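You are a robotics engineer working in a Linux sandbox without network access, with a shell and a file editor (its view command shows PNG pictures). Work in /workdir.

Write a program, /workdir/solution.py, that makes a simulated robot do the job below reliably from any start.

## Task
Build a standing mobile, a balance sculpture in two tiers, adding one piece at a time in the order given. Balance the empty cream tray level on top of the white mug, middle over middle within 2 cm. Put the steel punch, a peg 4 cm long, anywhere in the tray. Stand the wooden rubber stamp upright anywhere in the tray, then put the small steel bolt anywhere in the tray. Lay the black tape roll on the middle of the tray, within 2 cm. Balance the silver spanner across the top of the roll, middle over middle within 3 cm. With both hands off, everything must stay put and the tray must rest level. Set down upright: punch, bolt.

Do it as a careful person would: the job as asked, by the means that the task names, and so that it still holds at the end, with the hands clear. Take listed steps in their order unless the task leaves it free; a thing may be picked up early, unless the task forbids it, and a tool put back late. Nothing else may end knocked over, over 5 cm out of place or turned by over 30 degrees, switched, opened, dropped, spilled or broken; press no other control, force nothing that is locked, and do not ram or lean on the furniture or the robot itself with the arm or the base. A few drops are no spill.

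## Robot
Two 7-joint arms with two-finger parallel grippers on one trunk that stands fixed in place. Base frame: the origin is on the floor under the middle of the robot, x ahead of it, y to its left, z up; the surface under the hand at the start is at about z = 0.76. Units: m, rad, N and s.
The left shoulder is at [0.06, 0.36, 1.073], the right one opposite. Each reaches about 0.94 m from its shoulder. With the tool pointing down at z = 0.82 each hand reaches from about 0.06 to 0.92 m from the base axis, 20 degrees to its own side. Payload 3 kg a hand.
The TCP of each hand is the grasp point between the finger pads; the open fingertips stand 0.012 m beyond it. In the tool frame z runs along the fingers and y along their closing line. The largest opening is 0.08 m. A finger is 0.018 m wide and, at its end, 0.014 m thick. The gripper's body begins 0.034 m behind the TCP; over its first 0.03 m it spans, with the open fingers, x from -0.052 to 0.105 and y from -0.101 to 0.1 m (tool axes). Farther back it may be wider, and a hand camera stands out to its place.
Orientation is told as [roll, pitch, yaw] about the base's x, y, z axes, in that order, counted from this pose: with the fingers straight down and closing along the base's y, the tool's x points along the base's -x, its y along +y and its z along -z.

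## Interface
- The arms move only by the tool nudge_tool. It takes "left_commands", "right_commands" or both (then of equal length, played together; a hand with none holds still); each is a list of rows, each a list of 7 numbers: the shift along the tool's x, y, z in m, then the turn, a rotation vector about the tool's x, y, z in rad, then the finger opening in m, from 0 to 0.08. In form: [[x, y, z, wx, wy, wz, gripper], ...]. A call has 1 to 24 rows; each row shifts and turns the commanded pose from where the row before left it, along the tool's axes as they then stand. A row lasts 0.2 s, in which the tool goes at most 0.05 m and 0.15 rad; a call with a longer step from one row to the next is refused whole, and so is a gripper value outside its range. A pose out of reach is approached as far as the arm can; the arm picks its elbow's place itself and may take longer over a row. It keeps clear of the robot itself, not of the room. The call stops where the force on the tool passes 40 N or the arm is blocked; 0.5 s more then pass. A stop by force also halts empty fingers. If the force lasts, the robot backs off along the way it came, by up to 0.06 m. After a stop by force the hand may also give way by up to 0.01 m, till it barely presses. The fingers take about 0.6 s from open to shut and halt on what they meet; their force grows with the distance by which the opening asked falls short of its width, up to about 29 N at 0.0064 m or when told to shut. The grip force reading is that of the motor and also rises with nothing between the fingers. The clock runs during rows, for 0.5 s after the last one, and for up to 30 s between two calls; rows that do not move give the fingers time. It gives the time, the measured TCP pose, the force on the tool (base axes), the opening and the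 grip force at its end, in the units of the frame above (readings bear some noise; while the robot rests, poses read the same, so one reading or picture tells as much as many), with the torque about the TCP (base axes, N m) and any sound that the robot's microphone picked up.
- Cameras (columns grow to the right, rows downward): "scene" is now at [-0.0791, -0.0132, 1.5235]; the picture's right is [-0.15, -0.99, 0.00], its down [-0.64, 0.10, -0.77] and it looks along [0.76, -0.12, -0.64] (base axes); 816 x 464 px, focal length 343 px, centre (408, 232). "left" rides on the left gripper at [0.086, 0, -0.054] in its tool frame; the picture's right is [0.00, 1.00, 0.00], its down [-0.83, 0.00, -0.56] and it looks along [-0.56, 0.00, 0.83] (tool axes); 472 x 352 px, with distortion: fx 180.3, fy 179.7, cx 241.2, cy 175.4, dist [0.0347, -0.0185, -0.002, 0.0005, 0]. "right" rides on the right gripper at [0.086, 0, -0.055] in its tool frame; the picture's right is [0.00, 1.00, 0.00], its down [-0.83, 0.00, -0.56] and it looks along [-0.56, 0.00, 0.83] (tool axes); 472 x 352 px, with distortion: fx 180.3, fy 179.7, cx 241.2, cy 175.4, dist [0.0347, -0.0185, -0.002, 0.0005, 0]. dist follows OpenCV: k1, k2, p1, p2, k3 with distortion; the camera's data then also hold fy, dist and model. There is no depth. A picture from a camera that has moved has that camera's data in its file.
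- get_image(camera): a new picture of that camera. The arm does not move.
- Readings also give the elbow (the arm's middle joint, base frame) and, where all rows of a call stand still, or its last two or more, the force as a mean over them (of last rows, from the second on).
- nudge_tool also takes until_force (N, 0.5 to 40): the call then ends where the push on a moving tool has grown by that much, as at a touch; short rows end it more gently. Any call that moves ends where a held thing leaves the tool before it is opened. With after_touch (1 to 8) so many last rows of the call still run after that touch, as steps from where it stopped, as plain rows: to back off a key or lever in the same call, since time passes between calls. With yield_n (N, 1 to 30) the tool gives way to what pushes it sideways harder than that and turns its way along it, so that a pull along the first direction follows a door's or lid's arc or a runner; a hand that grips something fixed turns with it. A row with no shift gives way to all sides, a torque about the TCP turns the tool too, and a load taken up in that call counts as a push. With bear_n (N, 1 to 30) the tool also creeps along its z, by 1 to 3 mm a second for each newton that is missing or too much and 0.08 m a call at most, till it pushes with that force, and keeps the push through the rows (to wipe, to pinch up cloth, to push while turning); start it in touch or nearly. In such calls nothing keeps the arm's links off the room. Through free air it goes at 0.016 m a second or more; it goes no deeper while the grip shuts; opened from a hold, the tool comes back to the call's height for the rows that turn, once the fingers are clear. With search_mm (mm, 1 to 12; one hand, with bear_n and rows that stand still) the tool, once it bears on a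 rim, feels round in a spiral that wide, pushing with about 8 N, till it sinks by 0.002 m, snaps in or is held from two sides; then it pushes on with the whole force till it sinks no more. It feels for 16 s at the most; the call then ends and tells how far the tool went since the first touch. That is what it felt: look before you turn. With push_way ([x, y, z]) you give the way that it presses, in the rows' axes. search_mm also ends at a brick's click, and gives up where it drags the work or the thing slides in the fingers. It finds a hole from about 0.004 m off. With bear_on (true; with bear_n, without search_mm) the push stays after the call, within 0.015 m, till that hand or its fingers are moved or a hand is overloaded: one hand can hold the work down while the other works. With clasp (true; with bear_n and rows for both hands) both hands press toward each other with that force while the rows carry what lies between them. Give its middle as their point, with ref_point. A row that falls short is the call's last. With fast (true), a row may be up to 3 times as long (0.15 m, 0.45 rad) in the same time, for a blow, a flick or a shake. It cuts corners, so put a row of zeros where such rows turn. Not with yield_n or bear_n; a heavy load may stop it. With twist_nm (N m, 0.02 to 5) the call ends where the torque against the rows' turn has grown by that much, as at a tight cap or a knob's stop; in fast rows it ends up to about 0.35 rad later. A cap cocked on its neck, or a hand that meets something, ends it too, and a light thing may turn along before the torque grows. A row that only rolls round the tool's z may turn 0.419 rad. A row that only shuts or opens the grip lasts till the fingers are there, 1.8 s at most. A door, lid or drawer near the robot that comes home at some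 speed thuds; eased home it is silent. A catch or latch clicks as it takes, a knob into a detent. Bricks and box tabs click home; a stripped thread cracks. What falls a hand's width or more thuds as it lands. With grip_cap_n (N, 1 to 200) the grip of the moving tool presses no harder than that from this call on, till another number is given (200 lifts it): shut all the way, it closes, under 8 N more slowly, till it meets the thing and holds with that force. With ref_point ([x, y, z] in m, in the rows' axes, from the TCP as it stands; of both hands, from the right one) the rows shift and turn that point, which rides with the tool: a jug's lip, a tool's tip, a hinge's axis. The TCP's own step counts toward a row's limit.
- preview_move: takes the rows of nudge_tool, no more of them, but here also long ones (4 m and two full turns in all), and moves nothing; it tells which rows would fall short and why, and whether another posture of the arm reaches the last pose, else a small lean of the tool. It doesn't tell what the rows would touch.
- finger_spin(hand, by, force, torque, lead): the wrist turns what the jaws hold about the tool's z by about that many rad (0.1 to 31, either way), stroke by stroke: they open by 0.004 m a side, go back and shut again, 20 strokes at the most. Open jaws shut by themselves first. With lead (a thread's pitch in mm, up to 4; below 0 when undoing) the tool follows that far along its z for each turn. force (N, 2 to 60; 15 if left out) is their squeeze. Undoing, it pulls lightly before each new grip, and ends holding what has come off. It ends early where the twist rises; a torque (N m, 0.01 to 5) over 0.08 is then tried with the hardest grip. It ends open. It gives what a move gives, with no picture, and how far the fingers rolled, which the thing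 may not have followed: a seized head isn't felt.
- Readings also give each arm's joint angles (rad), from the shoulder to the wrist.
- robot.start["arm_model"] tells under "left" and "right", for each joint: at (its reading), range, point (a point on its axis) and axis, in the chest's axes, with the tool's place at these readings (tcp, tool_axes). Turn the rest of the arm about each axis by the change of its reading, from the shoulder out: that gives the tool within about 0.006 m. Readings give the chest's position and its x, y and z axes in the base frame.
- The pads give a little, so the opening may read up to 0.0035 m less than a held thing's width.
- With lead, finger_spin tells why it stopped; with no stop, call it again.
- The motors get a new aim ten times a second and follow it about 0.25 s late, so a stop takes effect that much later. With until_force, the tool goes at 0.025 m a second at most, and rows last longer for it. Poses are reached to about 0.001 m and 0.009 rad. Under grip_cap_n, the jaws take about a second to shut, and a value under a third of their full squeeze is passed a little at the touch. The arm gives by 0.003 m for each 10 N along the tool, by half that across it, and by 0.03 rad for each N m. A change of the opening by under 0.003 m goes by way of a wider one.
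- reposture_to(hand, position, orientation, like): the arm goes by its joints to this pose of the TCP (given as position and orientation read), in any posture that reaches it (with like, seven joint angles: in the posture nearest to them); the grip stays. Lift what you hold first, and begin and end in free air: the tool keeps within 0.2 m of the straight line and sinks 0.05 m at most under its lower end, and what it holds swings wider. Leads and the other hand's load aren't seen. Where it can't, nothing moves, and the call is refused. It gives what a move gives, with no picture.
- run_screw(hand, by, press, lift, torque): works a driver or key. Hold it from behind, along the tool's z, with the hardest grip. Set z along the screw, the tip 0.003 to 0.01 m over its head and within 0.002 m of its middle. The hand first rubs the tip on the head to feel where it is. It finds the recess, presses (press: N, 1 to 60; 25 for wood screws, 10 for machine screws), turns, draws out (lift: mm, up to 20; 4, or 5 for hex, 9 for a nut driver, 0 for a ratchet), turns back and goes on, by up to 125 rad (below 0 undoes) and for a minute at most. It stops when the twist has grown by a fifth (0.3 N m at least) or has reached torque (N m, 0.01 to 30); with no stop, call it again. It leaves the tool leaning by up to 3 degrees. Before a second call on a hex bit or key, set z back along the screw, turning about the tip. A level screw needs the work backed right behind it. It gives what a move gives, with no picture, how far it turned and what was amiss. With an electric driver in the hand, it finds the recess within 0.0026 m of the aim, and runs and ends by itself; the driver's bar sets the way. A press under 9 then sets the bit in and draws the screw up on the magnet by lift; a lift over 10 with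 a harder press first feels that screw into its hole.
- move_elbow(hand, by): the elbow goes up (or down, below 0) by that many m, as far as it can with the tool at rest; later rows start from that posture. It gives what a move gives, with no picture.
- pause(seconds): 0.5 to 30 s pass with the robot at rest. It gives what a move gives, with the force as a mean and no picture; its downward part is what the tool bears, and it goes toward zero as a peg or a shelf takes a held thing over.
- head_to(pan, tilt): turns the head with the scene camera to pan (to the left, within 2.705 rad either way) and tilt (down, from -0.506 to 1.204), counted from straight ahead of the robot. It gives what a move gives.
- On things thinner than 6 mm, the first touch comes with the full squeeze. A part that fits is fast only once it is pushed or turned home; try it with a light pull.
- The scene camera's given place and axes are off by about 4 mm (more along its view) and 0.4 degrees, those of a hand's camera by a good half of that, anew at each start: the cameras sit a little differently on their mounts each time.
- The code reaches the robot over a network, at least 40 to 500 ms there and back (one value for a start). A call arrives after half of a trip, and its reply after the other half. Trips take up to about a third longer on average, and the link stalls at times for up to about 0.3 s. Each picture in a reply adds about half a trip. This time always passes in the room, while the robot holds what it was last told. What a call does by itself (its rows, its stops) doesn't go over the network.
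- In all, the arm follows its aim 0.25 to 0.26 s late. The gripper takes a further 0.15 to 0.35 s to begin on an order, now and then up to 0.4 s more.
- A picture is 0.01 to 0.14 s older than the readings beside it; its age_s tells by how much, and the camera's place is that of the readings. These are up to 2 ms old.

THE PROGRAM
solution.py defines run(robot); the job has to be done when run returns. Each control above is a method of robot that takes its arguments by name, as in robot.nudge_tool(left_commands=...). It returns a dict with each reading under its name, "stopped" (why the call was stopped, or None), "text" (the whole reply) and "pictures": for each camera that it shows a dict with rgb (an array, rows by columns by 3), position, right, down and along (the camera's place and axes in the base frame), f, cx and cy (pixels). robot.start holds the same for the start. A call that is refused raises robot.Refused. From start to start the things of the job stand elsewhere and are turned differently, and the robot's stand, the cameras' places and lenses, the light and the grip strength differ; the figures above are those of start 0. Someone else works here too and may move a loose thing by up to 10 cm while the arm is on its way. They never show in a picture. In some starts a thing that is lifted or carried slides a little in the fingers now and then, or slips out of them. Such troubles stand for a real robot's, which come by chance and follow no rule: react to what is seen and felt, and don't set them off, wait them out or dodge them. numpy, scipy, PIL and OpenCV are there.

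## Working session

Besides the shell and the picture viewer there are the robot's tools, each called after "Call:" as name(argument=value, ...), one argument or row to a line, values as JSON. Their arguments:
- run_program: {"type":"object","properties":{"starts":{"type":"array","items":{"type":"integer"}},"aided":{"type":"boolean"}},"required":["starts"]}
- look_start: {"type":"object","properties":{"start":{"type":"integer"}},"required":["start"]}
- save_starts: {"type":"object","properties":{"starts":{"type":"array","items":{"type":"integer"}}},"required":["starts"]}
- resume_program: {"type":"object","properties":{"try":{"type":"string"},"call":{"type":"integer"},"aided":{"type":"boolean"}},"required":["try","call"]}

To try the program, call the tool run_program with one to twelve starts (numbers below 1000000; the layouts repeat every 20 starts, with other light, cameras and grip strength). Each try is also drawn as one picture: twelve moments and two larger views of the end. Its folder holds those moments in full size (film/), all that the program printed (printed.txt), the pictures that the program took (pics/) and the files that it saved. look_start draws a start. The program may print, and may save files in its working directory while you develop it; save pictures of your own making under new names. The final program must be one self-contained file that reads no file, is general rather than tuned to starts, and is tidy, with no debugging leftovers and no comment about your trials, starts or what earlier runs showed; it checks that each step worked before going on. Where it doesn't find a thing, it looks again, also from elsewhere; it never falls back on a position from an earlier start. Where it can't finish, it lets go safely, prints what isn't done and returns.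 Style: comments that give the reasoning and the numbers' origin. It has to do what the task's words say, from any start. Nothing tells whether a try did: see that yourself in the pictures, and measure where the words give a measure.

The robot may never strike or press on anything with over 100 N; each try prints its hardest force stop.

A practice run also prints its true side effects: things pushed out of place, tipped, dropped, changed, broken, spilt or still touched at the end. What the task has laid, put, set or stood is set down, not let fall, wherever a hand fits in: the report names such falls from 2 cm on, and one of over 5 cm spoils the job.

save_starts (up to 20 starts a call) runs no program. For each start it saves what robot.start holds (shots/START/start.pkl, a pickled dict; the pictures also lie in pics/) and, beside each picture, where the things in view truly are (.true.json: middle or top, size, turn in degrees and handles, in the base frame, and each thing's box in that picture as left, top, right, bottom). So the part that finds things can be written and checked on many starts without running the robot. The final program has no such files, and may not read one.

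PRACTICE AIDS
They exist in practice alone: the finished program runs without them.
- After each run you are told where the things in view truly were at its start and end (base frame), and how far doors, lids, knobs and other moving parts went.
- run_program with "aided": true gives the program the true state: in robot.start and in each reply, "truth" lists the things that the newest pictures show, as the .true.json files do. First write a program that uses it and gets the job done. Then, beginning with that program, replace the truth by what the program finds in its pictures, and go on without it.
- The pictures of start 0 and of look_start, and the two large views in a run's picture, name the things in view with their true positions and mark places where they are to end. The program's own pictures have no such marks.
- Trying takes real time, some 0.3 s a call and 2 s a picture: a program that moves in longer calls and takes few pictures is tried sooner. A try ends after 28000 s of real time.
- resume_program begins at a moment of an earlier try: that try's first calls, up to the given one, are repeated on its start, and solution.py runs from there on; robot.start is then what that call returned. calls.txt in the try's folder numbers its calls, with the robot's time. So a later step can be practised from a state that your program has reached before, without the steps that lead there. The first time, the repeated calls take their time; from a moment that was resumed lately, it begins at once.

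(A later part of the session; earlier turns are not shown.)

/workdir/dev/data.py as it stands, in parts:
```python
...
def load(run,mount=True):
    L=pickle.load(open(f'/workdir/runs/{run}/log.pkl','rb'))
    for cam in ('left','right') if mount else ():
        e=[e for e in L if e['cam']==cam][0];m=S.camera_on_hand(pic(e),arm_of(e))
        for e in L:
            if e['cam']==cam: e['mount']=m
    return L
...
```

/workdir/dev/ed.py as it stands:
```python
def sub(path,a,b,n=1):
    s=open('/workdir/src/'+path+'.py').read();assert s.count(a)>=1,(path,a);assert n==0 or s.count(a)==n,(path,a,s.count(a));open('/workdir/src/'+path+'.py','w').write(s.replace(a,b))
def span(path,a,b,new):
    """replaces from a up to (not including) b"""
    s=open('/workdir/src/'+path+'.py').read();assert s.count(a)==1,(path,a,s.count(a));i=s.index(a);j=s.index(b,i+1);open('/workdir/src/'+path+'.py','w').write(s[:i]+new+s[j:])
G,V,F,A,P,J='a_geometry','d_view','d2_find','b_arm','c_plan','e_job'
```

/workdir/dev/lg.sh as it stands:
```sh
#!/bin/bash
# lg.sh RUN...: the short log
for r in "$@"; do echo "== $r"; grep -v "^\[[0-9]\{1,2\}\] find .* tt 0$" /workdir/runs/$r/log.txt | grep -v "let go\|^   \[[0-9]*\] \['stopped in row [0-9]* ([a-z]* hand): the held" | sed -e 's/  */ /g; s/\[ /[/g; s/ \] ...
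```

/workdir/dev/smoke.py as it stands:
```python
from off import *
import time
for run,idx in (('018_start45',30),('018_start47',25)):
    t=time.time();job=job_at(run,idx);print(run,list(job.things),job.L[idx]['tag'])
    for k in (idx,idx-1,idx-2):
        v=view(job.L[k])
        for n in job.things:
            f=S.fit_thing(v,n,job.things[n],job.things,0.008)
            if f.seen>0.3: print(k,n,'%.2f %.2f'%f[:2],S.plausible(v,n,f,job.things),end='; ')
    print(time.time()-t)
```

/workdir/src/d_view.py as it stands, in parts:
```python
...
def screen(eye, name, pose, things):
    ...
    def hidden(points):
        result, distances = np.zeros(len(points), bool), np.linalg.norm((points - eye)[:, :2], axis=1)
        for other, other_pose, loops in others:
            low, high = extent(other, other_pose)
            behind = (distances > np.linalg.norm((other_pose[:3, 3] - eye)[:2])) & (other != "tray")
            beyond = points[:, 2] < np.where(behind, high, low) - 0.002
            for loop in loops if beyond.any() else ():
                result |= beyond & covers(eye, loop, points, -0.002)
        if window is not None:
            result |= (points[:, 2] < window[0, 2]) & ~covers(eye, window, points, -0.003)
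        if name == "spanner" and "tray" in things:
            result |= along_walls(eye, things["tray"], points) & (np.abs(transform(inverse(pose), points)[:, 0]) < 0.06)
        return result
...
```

```bash
cd /workdir/dev; export OMP_NUM_THREADS=1; pkill -f pb2.py; python - <<'E'
from ed import *
sub(V,'''            behind = (distances > np.linalg.norm((other_pose[:3, 3] - eye)[:2])) & (other != "tray")
            beyond = points[:, 2] < np.where(behind, high, low) - 0.002
''','''            behind = distances > np.linalg.norm((other_pose[:3, 3] - eye)[:2])
            beyond = points[:, 2] < (low + 0.002 if other == "tray" else np.where(behind, high, low) - 0.002)
''')
E
timeout 200 python smoke.py; cd ..; ./build.sh src/x_aided.py
```

```text
018_start45 ['tray', 'mug', 'roll', 'stamp', 'spanner', 'punch', 'bolt'] set_down:punch add
30 tray 0.73 1.00 True; 30 roll 0.73 0.56 True; 30 stamp 0.68 1.00 True; 30 spanner 0.71 0.37 True; 30 punch 0.59 1.00 True; 30 bolt 0.47 1.00 True; 29 tray 0.66 0.78 True; 29 roll 0.76 0.54 True; 29 stamp 0.70 0.89 True; 29 punch 0.15 0.95 False; 28 tray 0.53 0.41 False; 28 roll 0.78 1.00 True; 28 stamp 0.64 1.00 True; 28 spanner 0.70 0.43 True; 28 punch 0.06 0.94 False; 28 bolt 0.46 1.00 True; 4.141761302947998
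018_start47 ['tray', 'mug', 'roll', 'stamp', 'spanner', 'punch', 'bolt'] sight:punch take
25 stamp 0.67 0.49 True; 25 punch 0.70 1.00 True; 24 roll 0.60 0.98 True; 24 stamp 0.66 1.00 True; 24 spanner 0.78 0.46 True; 24 punch 0.62 1.00 True; 23 tray 0.82 1.00 True; 23 roll 0.64 0.37 False; 3.623203992843628
```

Call:
run_program(
  starts=[100,101,102,103,104,105,106,107,108,109],
)

```text
start 100: the program ran to its end; ended at 491 s after 238 calls; force stops 0; side effects: none; picture: runs/019_start100/film.png
truly, at the start (base frame, m): sample tray middle [0.605, -0.278, 0.772], turned 90.0 degrees; mug middle [0.655, 0.006, 0.807], turned 63.0 degrees; spare punch middle [0.61, 0.329, 0.78], turned 40.0 degrees; sample tray top [0.605, -0.278, 0.764], turned 90.0 degrees; rubber stamp middle [0.635, 0.277, 0.795], turned 139.0 degrees; cover bolt middle [0.553, -0.096, 0.773], turned 37.0 degrees; duct tape middle [0.833, 0.154, 0.784], turned -178.0 degrees; spanner middle [0.503, 0.381, 0.764], turned 90.0 degrees
truly, at the end (base frame, m): sample tray middle [0.649, -0.011, 0.867], turned 60.0 degrees; spare punch middle [0.579, 0.029, 0.879], turned 55.0 degrees; rubber stamp middle [0.718, -0.054, 0.894], turned -120.0 degrees; cover bolt middle [0.625, 0.066, 0.872], turned 22.0 degrees; duct tape middle [0.649, -0.012, 0.883], turned 107.0 degrees; spanner middle [0.649, -0.011, 0.909], turned 60.0 degrees
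truly, parts that move: tally counter zeroing knob turns from 0 (shut) to 36000 (open) degrees: 0 at the start, 0 to 0 on the way, 0 at the end
LEFT [] cpu 96 troubles 0

start 101: the program ran to its end; ended at 796 s after 351 calls; force stops 0; side effects: none; picture: runs/019_start101/film.png
truly, at the start (base frame, m): sample tray middle [0.573, -0.336, 0.772], turned 90.0 degrees; mug middle [0.644, -0.097, 0.807], turned 68.0 degrees; spare punch middle [0.63, 0.27, 0.78], turned 92.0 degrees; sample tray top [0.573, -0.336, 0.764], turned 90.0 degrees; rubber stamp middle [0.58, 0.318, 0.795], turned 179.0 degrees; cover bolt middle [0.714, 0.076, 0.773], turned 6.0 degrees; duct tape middle [0.787, 0.186, 0.784], turned -173.0 degrees; spanner middle [0.66, 0.458, 0.764], turned 90.0 degrees; mouse shell middle [0.89, -0.361, 0.774], turned -17.0 degrees
truly, at the end (base frame, m): sample tray middle [0.638, -0.114, 0.867], turned 75.0 degrees; mug middle [0.644, -0.097, 0.807], turned 68.0 degrees; spare punch middle [0.559, -0.095, 0.879], turned 137.0 degrees; rubber stamp middle [0.716, -0.137, 0.894], turned -105.0 degrees; cover bolt middle [0.564, -0.152, 0.872], turned -61.0 degrees; duct tape middle [0.637, -0.113, 0.883], turned -175.0 degrees; spanner middle [0.636, -0.111, 0.909], turned 76.0 degrees
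LEFT [] cpu 153 troubles 7

start 102: the program ran to its end; ended at 634 s after 264 calls; force stops 0; side effects: none; picture: runs/019_start102/film.png
truly, at the start (base frame, m): sample tray middle [0.537, -0.407, 0.772], turned 90.0 degrees; mug middle [0.603, -0.02, 0.807], turned -69.0 degrees; spare punch middle [0.556, 0.187, 0.78], turned 13.0 degrees; sample tray top [0.537, -0.407, 0.764], turned 90.0 degrees; rubber stamp middle [0.548, 0.322, 0.795], turned 174.0 degrees; cover bolt middle [0.515, -0.143, 0.773], turned -22.0 degrees; duct tape middle [0.833, 0.205, 0.784], turned 90.0 degrees; spanner middle [0.591, 0.441, 0.764], turned 90.0 degrees; mouse shell middle [0.84, -0.361, 0.774], turned -17.0 degrees
truly, at the end (base frame, m): sample tray middle [0.597, -0.003, 0.867], turned 75.0 degrees; spare punch middle [0.519, 0.019, 0.879], turned 88.0 degrees; rubber stamp middle [0.675, -0.024, 0.894], turned -105.0 degrees; cover bolt middle [0.553, 0.066, 0.872], turned -23.0 degrees; duct tape middle [0.597, -0.005, 0.883], turned -150.0 degrees; spanner middle [0.597, 0.0, 0.909], turned 76.0 degrees; sponge middle [0.58, -0.9, 0.776]; degreaser spray trigger middle [0.585, -1.06, 0.94], turned to -0.0 degrees (shut 0.0, open 20.0)
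truly, parts that move: tally counter key slides from 0 (shut) to 7 (open) mm: -0 at the start, -0 to -0 on the way, -0 at the end; degreaser spray trigger turns from 0 (shut) to 20 (open) degrees: -0 at the start, -0 to -0 on the way, -0 at the end
LEFT [] cpu 112 troubles 3

start 103: the program ran to its end; ended at 437 s after 201 calls; force stops 0; side effects: none; picture: runs/019_start103/film.png
truly, at the start (base frame, m): sample tray middle [0.536, -0.456, 0.772], turned 90.0 degrees; mug middle [0.478, -0.154, 0.807], turned -130.0 degrees; spare punch middle [0.467, 0.028, 0.78], turned 96.0 degrees; sample tray top [0.536, -0.456, 0.764], turned 90.0 degrees; rubber stamp middle [0.621, 0.119, 0.795], turned 159.0 degrees; cover bolt middle [0.451, 0.181, 0.773], turned 160.0 degrees; duct tape middle [0.76, 0.094, 0.784], turned 0.0 degrees; spanner middle [0.531, 0.158, 0.764], turned 90.0 degrees; mouse shell middle [0.79, -0.361, 0.774], turned -17.0 degrees; mouse shell middle [0.859, 0.358, 0.782], turned 62.0 degrees; button insert middle [0.896, -0.303, 0.798], turned 172.0 degrees
truly, at the end (base frame, m): sample tray middle [0.488, -0.139, 0.867], turned 60.0 degrees; spare punch middle [0.417, -0.098, 0.879], turned 110.0 degrees; sample tray top [0.488, -0.139, 0.859], turned 60.0 degrees; rubber stamp middle [0.556, -0.178, 0.894], turned -120.0 degrees; duct tape middle [0.486, -0.138, 0.883], turned -29.0 degrees; spanner middle [0.484, -0.137, 0.909], turned 61.0 degrees; sponge middle [0.53, -0.9, 0.776]; degreaser spray trigger middle [0.535, -1.06, 0.94], turned to -0.0 degrees (shut 0.0, open 20.0); degreaser spray middle [0.53, -1.03, 0.872], turned 100.0 degrees
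truly, parts that move: tally counter zeroing knob turns from 0 (shut) to 36000 (open) degrees: 0 at the start, 0 to 0 on the way, 0 at the end; tally counter key slides from 0 (shut) to 7 (open) mm: -0 at the start, -0 to -0 on the way, -0 at the end; degreaser spray trigger turns from 0 (shut) to 20 (open) degrees: -0 at the start, -0 to -0 on the way, -0 at the end
LEFT [] cpu 94 troubles 0

start 104: the program ran to its end; ended at 520 s after 248 calls; force stops 0; side effects: none; picture: runs/019_start104/film.png
truly, at the start (base frame, m): sample tray middle [0.51, -0.358, 0.772], turned 90.0 degrees; mug middle [0.487, 0.121, 0.807], turned -171.0 degrees; spare punch middle [0.408, 0.255, 0.78], turned 2.0 degrees; sample tray top [0.51, -0.358, 0.764], turned 90.0 degrees; rubber stamp middle [0.411, 0.345, 0.795], turned -30.0 degrees; cover bolt middle [0.422, 0.027, 0.773], turned -166.0 degrees; duct tape middle [0.741, 0.137, 0.784], turned 96.0 degrees; spanner middle [0.595, 0.488, 0.764], turned 90.0 degrees; mouse shell middle [0.79, -0.311, 0.774], turned -17.0 degrees; button insert middle [0.896, -0.253, 0.798], turned 172.0 degrees; button insert middle [0.901, -0.176, 0.768], turned -2.0 degrees; button insert middle [0.906, -0.204, 0.78], turned 133.0 degrees; button insert middle [0.912, -0.172, 0.771], turned -179.0 degrees; button insert middle [0.898, -0.238, 0.773], turned -106.0 degrees
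truly, at the end (base frame, m): sample tray middle [0.505, 0.125, 0.867], turned -134.0 degrees; spare punch middle [0.563, 0.068, 0.879], turned -103.0 degrees; rubber stamp middle [0.447, 0.181, 0.894], turned -136.0 degrees; cover bolt middle [0.509, 0.043, 0.872], turned 164.0 degrees; duct tape middle [0.508, 0.125, 0.883], turned 66.0 degrees; spanner middle [0.507, 0.124, 0.909], turned 45.0 degrees; degreaser spray trigger middle [0.536, -1.01, 0.94], turned to -0.0 degrees (shut 0.0, open 20.0); sponge middle [0.53, -0.85, 0.776]; degreaser spray middle [0.53, -0.98, 0.872], turned 100.0 degrees
truly, parts that move: tally counter key slides from 0 (shut) to 7 (open) mm: -0 at the start, -0 to -0 on the way, -0 at the end; tally counter zeroing knob turns from 0 (shut) to 36000 (open) degrees: 0 at the start, 0 to 0 on the way, 0 at the end; press ram slides from 0 (shut) to 31 (open) mm: 0 at the start, 0 to 0 on the way, 0 at the end; degreaser spray trigger turns from 0 (shut) to 20 (open) degrees: -0 at the start, -0 to -0 on the way, -0 at the end
LEFT [] cpu 93 troubles 0

start 105: the program ran to its end; ended at 369 s after 181 calls; force stops 0; side effects: none; picture: runs/019_start105/film.png
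truly, at the start (base frame, m): sample tray middle [0.601, -0.386, 0.772], turned 90.0 degrees; mug middle [0.597, 0.027, 0.807], turned 35.0 degrees; spare punch middle [0.462, 0.237, 0.78], turned -173.0 degrees; sample tray top [0.601, -0.386, 0.764], turned 90.0 degrees; rubber stamp middle [0.595, 0.257, 0.795], turned 165.0 degrees; cover bolt middle [0.482, 0.288, 0.773], turned -93.0 degrees; duct tape middle [0.713, 0.167, 0.784], turned -1.0 degrees; spanner middle [0.547, 0.382, 0.764], turned 90.0 degrees; mouse shell middle [0.84, -0.361, 0.774], turned -17.0 degrees
truly, at the end (base frame, m): sample tray middle [0.583, 0.015, 0.867], turned 75.0 degrees; spare punch middle [0.504, 0.034, 0.879], turned -114.0 degrees; rubber stamp middle [0.66, -0.005, 0.894], turned -105.0 degrees; cover bolt middle [0.51, -0.025, 0.872], turned -94.0 degrees; duct tape middle [0.583, 0.014, 0.883], turned -47.0 degrees; spanner middle [0.583, 0.016, 0.909], turned 76.0 degrees; sponge middle [0.58, -0.9, 0.776]; degreaser spray trigger middle [0.586, -1.06, 0.94], turned to -0.0 degrees (shut 0.0, open 20.0)
truly, parts that move: tally counter zeroing knob turns from 0 (shut) to 36000 (open) degrees: 0 at the start, 0 to 0 on the way, 0 at the end; tally counter key slides from 0 (shut) to 7 (open) mm: -0 at the start, -0 to -0 on the way, -0 at the end; degreaser spray trigger turns from 0 (shut) to 20 (open) degrees: -0 at the start, -0 to -0 on the way, -0 at the end
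LEFT [] cpu 82 troubles 0

start 106: the program ran to its end; ended at 638 s after 292 calls; force stops 0; side effects: none; picture: runs/019_start106/film.png
truly, at the start (base frame, m): sample tray middle [0.644, -0.313, 0.772], turned 90.0 degrees; mug middle [0.564, -0.078, 0.807], turned -155.0 degrees; spare punch middle [0.46, 0.247, 0.78], turned 27.0 degrees; sample tray top [0.644, -0.313, 0.764], turned 90.0 degrees; rubber stamp middle [0.519, 0.065, 0.795], turned 82.0 degrees; cover bolt middle [0.457, -0.048, 0.773], turned -59.0 degrees; duct tape middle [0.725, 0.171, 0.784], turned 93.0 degrees; spanner middle [0.56, 0.352, 0.764], turned 90.0 degrees; mouse shell middle [0.84, -0.311, 0.774], turned -17.0 degrees; button insert middle [0.946, -0.253, 0.798], turned 172.0 degrees; button insert middle [0.949, -0.259, 0.792], turned 161.0 degrees; counting dish middle [0.83, -0.51, 0.781], turned 90.0 degrees; button insert middle [0.958, -0.274, 0.787], turned -24.0 degrees; button insert middle [0.948, -0.238, 0.773], turned -106.0 degrees; button insert middle [0.95, -0.276, 0.769], turned 54.0 degrees; button insert middle [0.956, -0.204, 0.78], turned 133.0 degrees
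truly, at the end (base frame, m): sample tray middle [0.585, -0.073, 0.867], turned 75.0 degrees; mug middle [0.564, -0.078, 0.807], turned -155.0 degrees; spare punch middle [0.507, -0.054, 0.879], turned 62.0 degrees; rubber stamp middle [0.663, -0.094, 0.894], turned 75.0 degrees; cover bolt middle [0.542, -0.004, 0.872], turned -63.0 degrees; duct tape middle [0.585, -0.074, 0.883], turned 61.0 degrees; spanner middle [0.585, -0.071, 0.909], turned 75.0 degrees; degreaser spray trigger middle [0.586, -1.01, 0.94], turned to -0.0 degrees (shut 0.0, open 20.0); sponge middle [0.58, -0.85, 0.776]; degreaser spray middle [0.58, -0.98, 0.872], turned 100.0 degrees
truly, parts that move: degreaser spray trigger turns from 0 (shut) to 20 (open) degrees: -0 at the start, -0 to -0 on the way, -0 at the end
LEFT [] cpu 146 troubles 4

start 107: the program ran to its end; ended at 524 s after 243 calls; force stops 0; side effects: none; picture: runs/019_start107/film.png
truly, at the start (base frame, m): sample tray middle [0.529, -0.411, 0.772], turned 90.0 degrees; mug middle [0.66, -0.178, 0.807], turned 121.0 degrees; spare punch middle [0.607, 0.171, 0.78], turned 98.0 degrees; sample tray top [0.529, -0.411, 0.764], turned 90.0 degrees; rubber stamp middle [0.672, 0.256, 0.795], turned -38.0 degrees; cover bolt middle [0.576, -0.023, 0.773], turned 147.0 degrees; duct tape middle [0.887, 0.23, 0.786], turned 89.0 degrees; spanner middle [0.511, 0.421, 0.764], turned 90.0 degrees; mouse shell middle [0.84, -0.311, 0.774], turned -17.0 degrees; mouse shell middle [0.909, 0.408, 0.782], turned 62.0 degrees
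truly, at the end (base frame, m): sample tray middle [0.669, -0.194, 0.867], turned -91.0 degrees; mug middle [0.66, -0.178, 0.807], turned 121.0 degrees; rubber stamp middle [0.586, -0.192, 0.894], turned -91.0 degrees; duct tape middle [0.67, -0.195, 0.883], turned 104.0 degrees; spanner middle [0.668, -0.196, 0.909], turned 90.0 degrees; degreaser spray trigger middle [0.586, -1.01, 0.94], turned to -0.0 degrees (shut 0.0, open 20.0); sponge middle [0.58, -0.85, 0.776]; degreaser spray middle [0.58, -0.98, 0.872], turned 100.0 degrees
truly, parts that move: degreaser spray trigger turns from 0 (shut) to 20 (open) degrees: -0 at the start, -0 to -0 on the way, -0 at the end
LEFT [] cpu 113 troubles 1

start 108: the program ran to its end; ended at 517 s after 218 calls; force stops 0; side effects: none; picture: runs/019_start108/film.png
truly, at the start (base frame, m): sample tray middle [0.592, -0.466, 0.772], turned 90.0 degrees; mug middle [0.656, -0.307, 0.807], turned -9.0 degrees; spare punch middle [0.585, 0.134, 0.78], turned -86.0 degrees; sample tray top [0.592, -0.466, 0.764], turned 90.0 degrees; rubber stamp middle [0.586, 0.04, 0.795], turned -116.0 degrees; cover bolt middle [0.546, -0.036, 0.773], turned 40.0 degrees; duct tape middle [0.78, 0.089, 0.784], turned -179.0 degrees; spanner middle [0.622, 0.441, 0.764], turned 90.0 degrees
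truly, at the end (base frame, m): sample tray middle [0.637, -0.303, 0.867], turned 90.0 degrees; mug middle [0.656, -0.307, 0.807], turned -9.0 degrees; rubber stamp middle [0.554, -0.303, 0.894], turned -90.0 degrees; duct tape middle [0.637, -0.3, 0.883], turned 105.0 degrees; spanner middle [0.637, -0.3, 0.909], turned 91.0 degrees
truly, parts that move: tally counter key slides from 0 (shut) to 7 (open) mm: -0 at the start, -0 to -0 on the way, -0 at the end; tally counter zeroing knob turns from 0 (shut) to 36000 (open) degrees: 0 at the start, 0 to 0 on the way, 0 at the end
LEFT [] cpu 94 troubles 1

start 109: the program ran to its end; ended at 562 s after 264 calls; force stops 0; side effects: none; picture: runs/019_start109/film.png
truly, at the start (base frame, m): sample tray middle [0.586, -0.465, 0.772], turned 90.0 degrees; mug middle [0.534, -0.045, 0.807], turned 152.0 degrees; spare punch middle [0.66, 0.141, 0.78], turned -104.0 degrees; sample tray top [0.586, -0.465, 0.764], turned 90.0 degrees; rubber stamp middle [0.558, 0.169, 0.795], turned 78.0 degrees; cover bolt middle [0.592, 0.083, 0.773], turned 152.0 degrees; duct tape middle [0.859, 0.14, 0.784], turned -95.0 degrees; spanner middle [0.479, 0.314, 0.764], turned 90.0 degrees
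truly, at the end (base frame, m): sample tray middle [0.551, -0.054, 0.867], turned 60.0 degrees; spare punch middle [0.618, -0.094, 0.879], turned 76.0 degrees; sample tray top [0.551, -0.054, 0.859], turned 60.0 degrees; rubber stamp middle [0.478, -0.013, 0.894], turned 59.0 degrees; cover bolt middle [0.575, -0.133, 0.872], turned 85.0 degrees; duct tape middle [0.551, -0.056, 0.883], turned 134.0 degrees; spanner middle [0.551, -0.054, 0.909], turned 61.0 degrees; sponge middle [0.58, -0.9, 0.776]; degreaser spray trigger middle [0.585, -1.06, 0.94], turned to -0.0 degrees (shut 0.0, open 20.0)
truly, parts that move: tally counter key slides from 0 (shut) to 7 (open) mm: -0 at the start, -0 to -0 on the way, -0 at the end; tally counter zeroing knob turns from 0 (shut) to 36000 (open) degrees: 0 at the start, 0 to 0 on the way, 0 at the end; degreaser spray trigger turns from 0 (shut) to 20 (open) degrees: -0 at the start, -0 to -0 on the way, -0 at the end
LEFT [] cpu 115 troubles 2
```

```bash
cd /workdir; cp -r src /tmp/src_backup_6; W=130 dev/lg.sh 019_start101 019_start106 019_start102 | grep -v "^\[[0-9]\{1,2\}\] find"; grep -h "Looking" runs/019_start10[789]/log.txt; ls runs/019_start107 runs/019_start107/film
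```

```text
== 019_start101
[28] take bolt left 0.030 pick [0.714 0.076 0.781] yaw 45 -> [0.6 0.14 0.781] yaw -60
! the bolt slipped out of the hand.
 [44] pic 19 hand at [0.631 0.122 0.804]
[56] take tray right 0.032 pick [0.574 -0.429 0.779] yaw -180 -> [0.661 -0.024 0.874] yaw -15
! the tray isn't where it was.
 [64] pic 25 hand at [0.573 -0.428 0.812]
[70] take tray right 0.034 pick [0.622 -0.422 0.779] yaw 0 -> [0.613 -0.204 0.874] yaw -15
[94] set_down tray pics 34-34 
[94] take punch left 0.023 pick [0.63 0.271 0.788] yaw -45 pitch 0.45 -> [0.6 0.2 0.788] yaw -30 pitch 0.45
[119] set_down punch pics 40-40 
[119] take punch left 0.023 pick [0.599 0.2 0.788] yaw -45 -> [0.561 -0.095 0.887] yaw -15
[140] set_down punch pics 47-47 
[140] take stamp left 0.030 pick [0.58 0.319 0.815] yaw -46 -> [0.57 0.2 0.815] yaw -45
! the stamp has slid in the fingers.
 [153] pic 51 hand at [0.58 0.317 0.845]
[153] put_down stamp
! the stamp slipped out of the hand.
 [158] pic 53 hand at [0.599 0.26 0.84]
[163] find stamp pics 54-55 
[163] take stamp left 0.002 pick [0.582 0.326 0.776] yaw -75 pitch -0.55 -> [0.571 0.203 0.815] yaw 60 pitch 1.02
[186] set_down stamp pics 61-61 
[186] take stamp right 0.032 pick [0.571 0.201 0.815] yaw 60 -> [0.717 -0.136 0.914] yaw -15
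[212] set_down stamp pics 68-68 
[212] take bolt right 0.022 pick [0.664 0.104 0.781] yaw 30 -> [0.594 -0.046 0.88] yaw 60
 [226] ['heard: thud', 'stopped in row 8 (right hand): the held thing left the tool; the comma']
! the bolt slipped out of the hand.
 [226] pic 72 hand at [0.636 0.037 0.916]
[228] find tray pics 73-73 
[230] find stamp pics 74-74 
[234] find punch pics 75-76 
[243] find bolt pics 77-79 
[243] take bolt left 0.023 pick [0.652 0.074 0.781] yaw -105 -> [0.565 -0.153 0.88] yaw -105
! the bolt has slid in the fingers.
 [261] pic 83 hand at [0.655 0.073 0.804]
[261] put_down bolt
! the bolt slipped out of the hand.
 [263] pic 84 hand at [0.655 0.073 0.803]
[269] find bolt pics 85-86 
[269] take bolt left 0.022 pick [0.655 0.074 0.781] yaw -105 -> [0.565 -0.153 0.88] yaw -105
[298] set_down bolt pics 93-93 
[298] take roll left 0.026 pick [0.775 0.232 0.794] yaw -165 -> [0.625 -0.068 0.893] yaw -165
[321] set_down roll pics 99-99 
[321] take spanner left 0.014 pick [0.661 0.458 0.773] yaw -90 -> [0.636 -0.113 0.917] yaw -105
[348] set_down spanner pics 106-106 
LEFT [] cpu 153
== 019_start106
[29] take stamp left 0.029 pick [0.52 0.066 0.815] yaw -52 -> [0.54 0.14 0.815] yaw -45
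! the stamp slipped out of the hand.
 [42] pic 19 hand at [0.54 0.14 0.847]
[46] take bolt left 0.022 pick [0.458 -0.047 0.781] yaw -30 -> [0.69 0.35 0.781] yaw -45
[70] set_down bolt pics 26-26 
[73] take tray right 0.034 pick [0.643 -0.406 0.779] yaw -0 -> [0.556 -0.16 0.874] yaw -15
[96] set_down tray pics 34-34 
[96] take punch left 0.023 pick [0.46 0.248 0.788] yaw -15 -> [0.508 -0.052 0.887] yaw -15
! the punch slipped out of the hand.
 [108] pic 38 hand at [0.525 0.17 0.872]
[111] find stamp pics 39-39 
[118] find punch pics 40-42 
[118] take punch left 0.022 pick [0.494 0.209 0.788] yaw -45 -> [0.508 -0.052 0.887] yaw -15
[142] set_down punch pics 49-49 
[142] take stamp left 0.029 pick [0.542 0.142 0.815] yaw -76 -> [0.664 -0.096 0.914] yaw -91
[166] set_down stamp pics 56-56 
[166] take bolt left 0.023 pick [0.689 0.35 0.781] yaw -105 -> [0.512 -0.111 0.88] yaw -105
! the bolt slipped out of the hand.
 [178] pic 60 hand at [0.594 0.132 0.858]
[186] find bolt pics 61-63 
[186] take bolt left 0.025 pick [0.622 0.195 0.781] yaw -15 pitch -0.30 -> [0.54 0.17 0.781] yaw -45 pitch -0.30
[208] set_down bolt pics 69-69 
[208] take bolt right 0.023 pick [0.54 0.171 0.781] yaw 45 -> [0.542 -0.004 0.88] yaw 75
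[232] set_down bolt pics 76-76 
[232] take roll left 0.026 pick [0.712 0.125 0.794] yaw 165 -> [0.551 -0.107 0.893] yaw 135
[254] set_down roll pics 82-82 
[254] take spanner left 0.015 pick [0.561 0.354 0.773] yaw -90 -> [0.585 -0.074 0.917] yaw -106
! the spanner isn't where it was.
 [261] pic 84 hand at [0.561 0.35 0.796]
[266] find spanner pics 85-86 
[266] take spanner left 0.015 pick [0.506 0.389 0.773] yaw -92 -> [0.585 -0.074 0.917] yaw -106
[289] set_down spanner pics 93-93 
LEFT [] cpu 146
== 019_start102
[29] take bolt right 0.032 pick [0.516 -0.143 0.781] yaw 45 -> [0.51 -0.19 0.781] yaw 45
[52] set_down bolt pics 21-21 
[54] take tray right 0.033 pick [0.538 -0.499 0.779] yaw 0 -> [0.573 -0.093 0.874] yaw -15
[80] set_down tray pics 29-29 
[80] take punch left 0.022 pick [0.557 0.187 0.788] yaw -90 -> [0.52 0.017 0.887] yaw -15
[102] set_down punch pics 36-36 
[102] take stamp left 0.034 pick [0.549 0.322 0.815] yaw -96 -> [0.677 -0.024 0.914] yaw -15
! the stamp has slid in the fingers.
 [115] pic 41 hand at [0.642 0.157 0.953]
[115] put_down stamp
[124] set_down stamp pics 44-44 
[124] take stamp left 0.035 pick [0.63 0.23 0.815] yaw -12 -> [0.677 -0.024 0.914] yaw -15
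[148] set_down stamp pics 51-51 
[148] take bolt right 0.023 pick [0.509 -0.19 0.781] yaw 75 -> [0.554 0.066 0.88] yaw 75
[170] set_down bolt pics 58-58 
[170] take roll left 0.026 pick [0.787 0.217 0.794] yaw 75 -> [0.564 -0.037 0.893] yaw 135
! the roll has slid in the fingers.
 [182] pic 62 hand at [0.787 0.218 0.824]
[182] put_down roll
[192] set_down roll pics 65-65 
[192] take roll left 0.026 pick [0.767 0.185 0.794] yaw 165 -> [0.564 -0.037 0.893] yaw 135
! the roll has slid in the fingers.
 [203] pic 69 hand at [0.766 0.186 0.825]
[203] put_down roll
[215] set_down roll pics 72-72 
[215] take roll left 0.026 pick [0.731 0.227 0.794] yaw 90 -> [0.564 -0.037 0.893] yaw 135
[241] set_down roll pics 79-79 
[241] take spanner left 0.014 pick [0.592 0.441 0.773] yaw -90 -> [0.597 -0.004 0.917] yaw -105
[261] set_down spanner pics 86-86 
LEFT [] cpu 112
Looking again: the punch slipped out of the hand.
Looking again: the tray isn't where it was.
Looking again: the bolt has slid in the fingers.
Looking again: the bolt slipped out of the hand.
runs/019_start107:
calls.txt
film
film.png
log.pkl
log.txt
pics
printed.txt
solution.py

runs/019_start107/film:
00_0s.png
01_14s.png
02_50s.png
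03_92s.png
04_115s.png
05_152s.png
06_181s.png
07_232s.png
08_289s.png
09_360s.png
10_447s.png
11_524s.png
```

View /workdir/runs/019_start107/film.png

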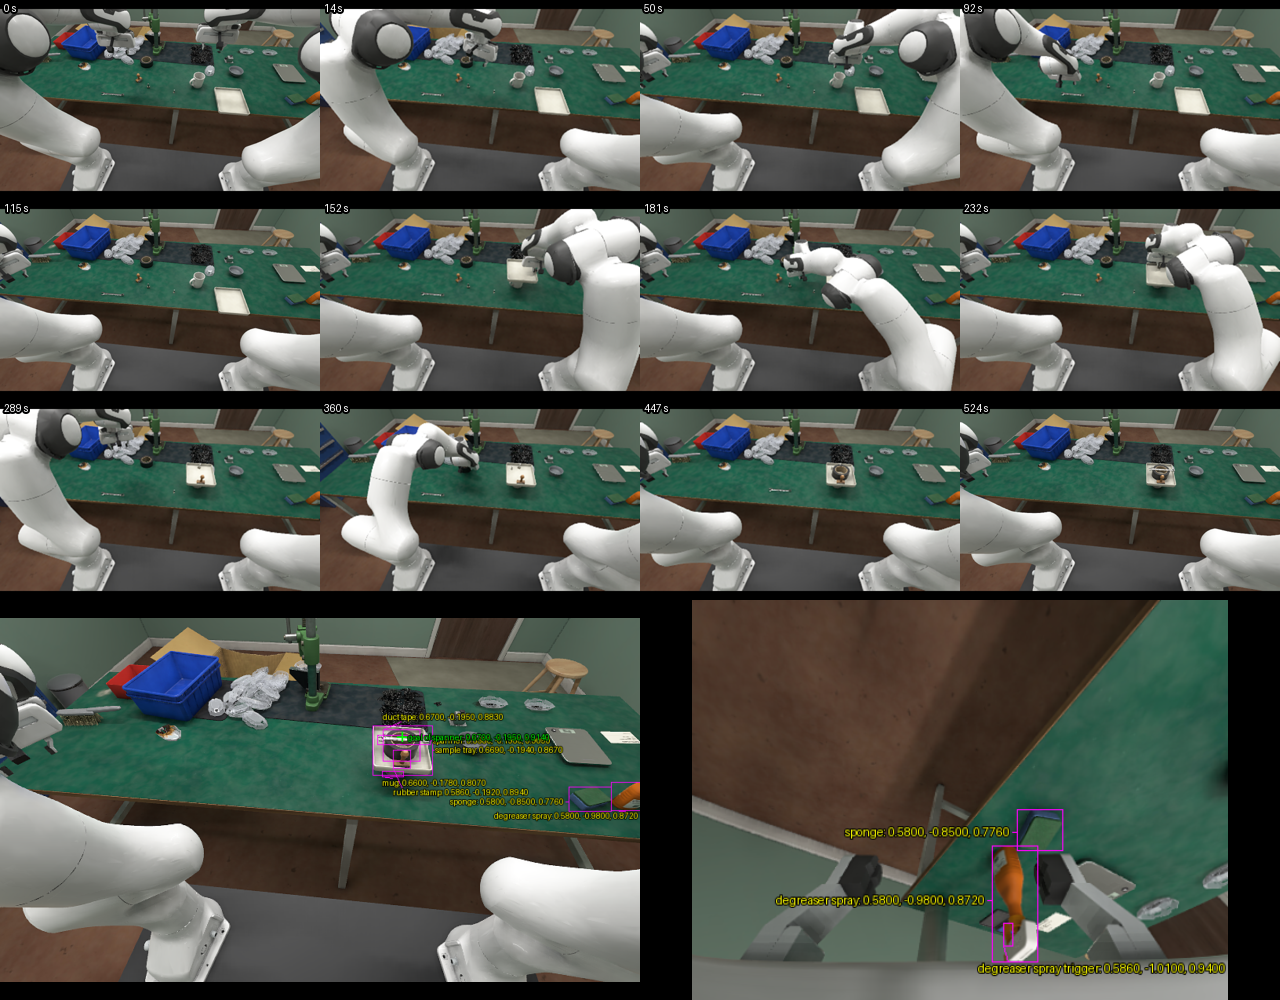

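```bash
cd /workdir; ls start0/pics shots | head -40; python - <<'E'
import json,glob
for f in sorted(glob.glob('shots/0/pics/*.true.json'))[:3]:
    d=json.load(open(f));print(f)
    for t in d if isinstance(d,list) else d.get('things',d):
        s=json.dumps(t)
        if 'mug' in s or 'goal' in s: print(s[:400])
E
```

```text
shots:
0
1
10
11
12
13
14
15
16
17
18
19
2
3
4
5
6
7
8
9

start0/pics:
000_left.json
000_left.png
000_right.json
000_right.png
000_scene.json
000_scene.png
shots/0/pics/000_left.true.json
{"name": "mug", "centre": [0.655, 0.006, 0.807], "size": [0.116, 0.078, 0.095], "yaw": 63.0, "tilt": 0, "foot_top_z": [0.76, 0.855], "handles": [[0.68, 0.054, 0.815]], "box": [81, 178, 149, 229]}
shots/0/pics/000_right.true.json
{"name": "mug", "centre": [0.655, 0.006, 0.807], "size": [0.116, 0.078, 0.095], "yaw": 63.0, "tilt": 0, "foot_top_z": [0.76, 0.855], "handles": [[0.68, 0.054, 0.815]], "box": [309, 172, 371, 231]}
shots/0/pics/000_scene.true.json
{"name": "mug", "centre": [0.655, 0.006, 0.807], "size": [0.116, 0.078, 0.095], "yaw": 63.0, "tilt": 0, "foot_top_z": [0.76, 0.855], "handles": [[0.68, 0.054, 0.815]], "box": [341, 243, 379, 284]}
```

View /workdir/start0/pics/000_scene.png

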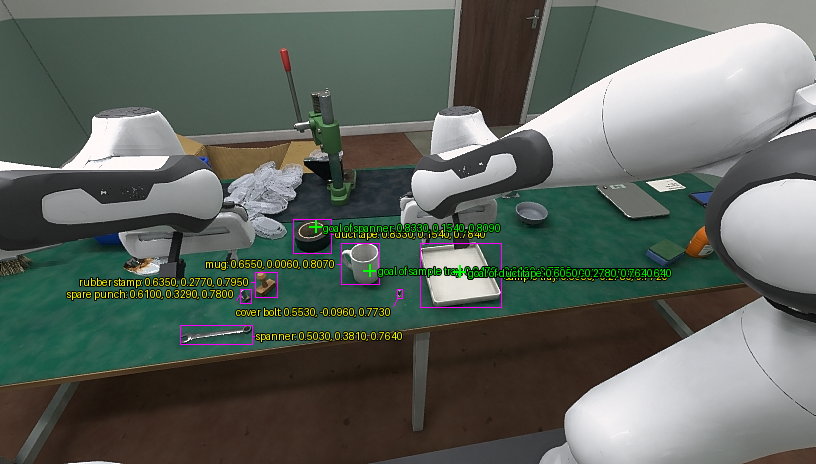

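Call:
look_start(
  start=4,
)

```text
time: 0.0
left_position: [0.5641, 0.3506, 1.0768]
left_orientation: [0.0, 0.0, 0.0]
left_ft_force: [0.3, 0.7, 0.4]
left_moment: [0.0, 0.0, -0.01]
left_finger_gap: 0.0799
left_grip_force: 0.0
left_joint angles: [-0.033, -0.133, 0.051, 2.208, 0.007, 1.066, 0.014]
left_elbow: [0.0998, 0.3549, 1.3945]
right_position: [0.5222, -0.0943, 1.0167]
right_orientation: [0.0, 0.0, 0.0]
right_ft_force: [0.0, 0.3, 0.7]
right_moment: [-0.02, -0.01, -0.03]
right_finger_gap: 0.0799
right_grip_force: 0.0
right_joint angles: [0.449, 0.017, 0.073, 2.196, -0.002, 0.929, 0.522]
right_elbow: [0.1365, -0.3183, 1.3857]
chest position: [0.0001, 0.0, 1.073]
chest axes: [[1.0, 0.0004, 0.0], [-0.0004, 1.0, 0.0], [0.0, 0.0, 1.0]]
head pan, tilt: [-0.061, 0.984]
pictures: runs/020_start4/pics/000_scene.png, runs/020_start4/pics/000_right.png, runs/020_start4/pics/000_left.png
```

```bash
cd /workdir; python - <<'E'
import cv2,numpy as np
a=cv2.imread('runs/020_start4/pics/000_scene.png');b=cv2.imread('runs/020_start4/pics/000_left.png')
a=cv2.resize(a[80:300,150:750],None,fx=2,fy=2,interpolation=cv2.INTER_CUBIC)
b=cv2.resize(b[130:330],None,fx=1200/472,fy=1200/472,interpolation=cv2.INTER_CUBIC)
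cv2.imwrite('view/m.png',np.vstack([a,b[:,:1200]]))
E
```

```text
(no output)
```

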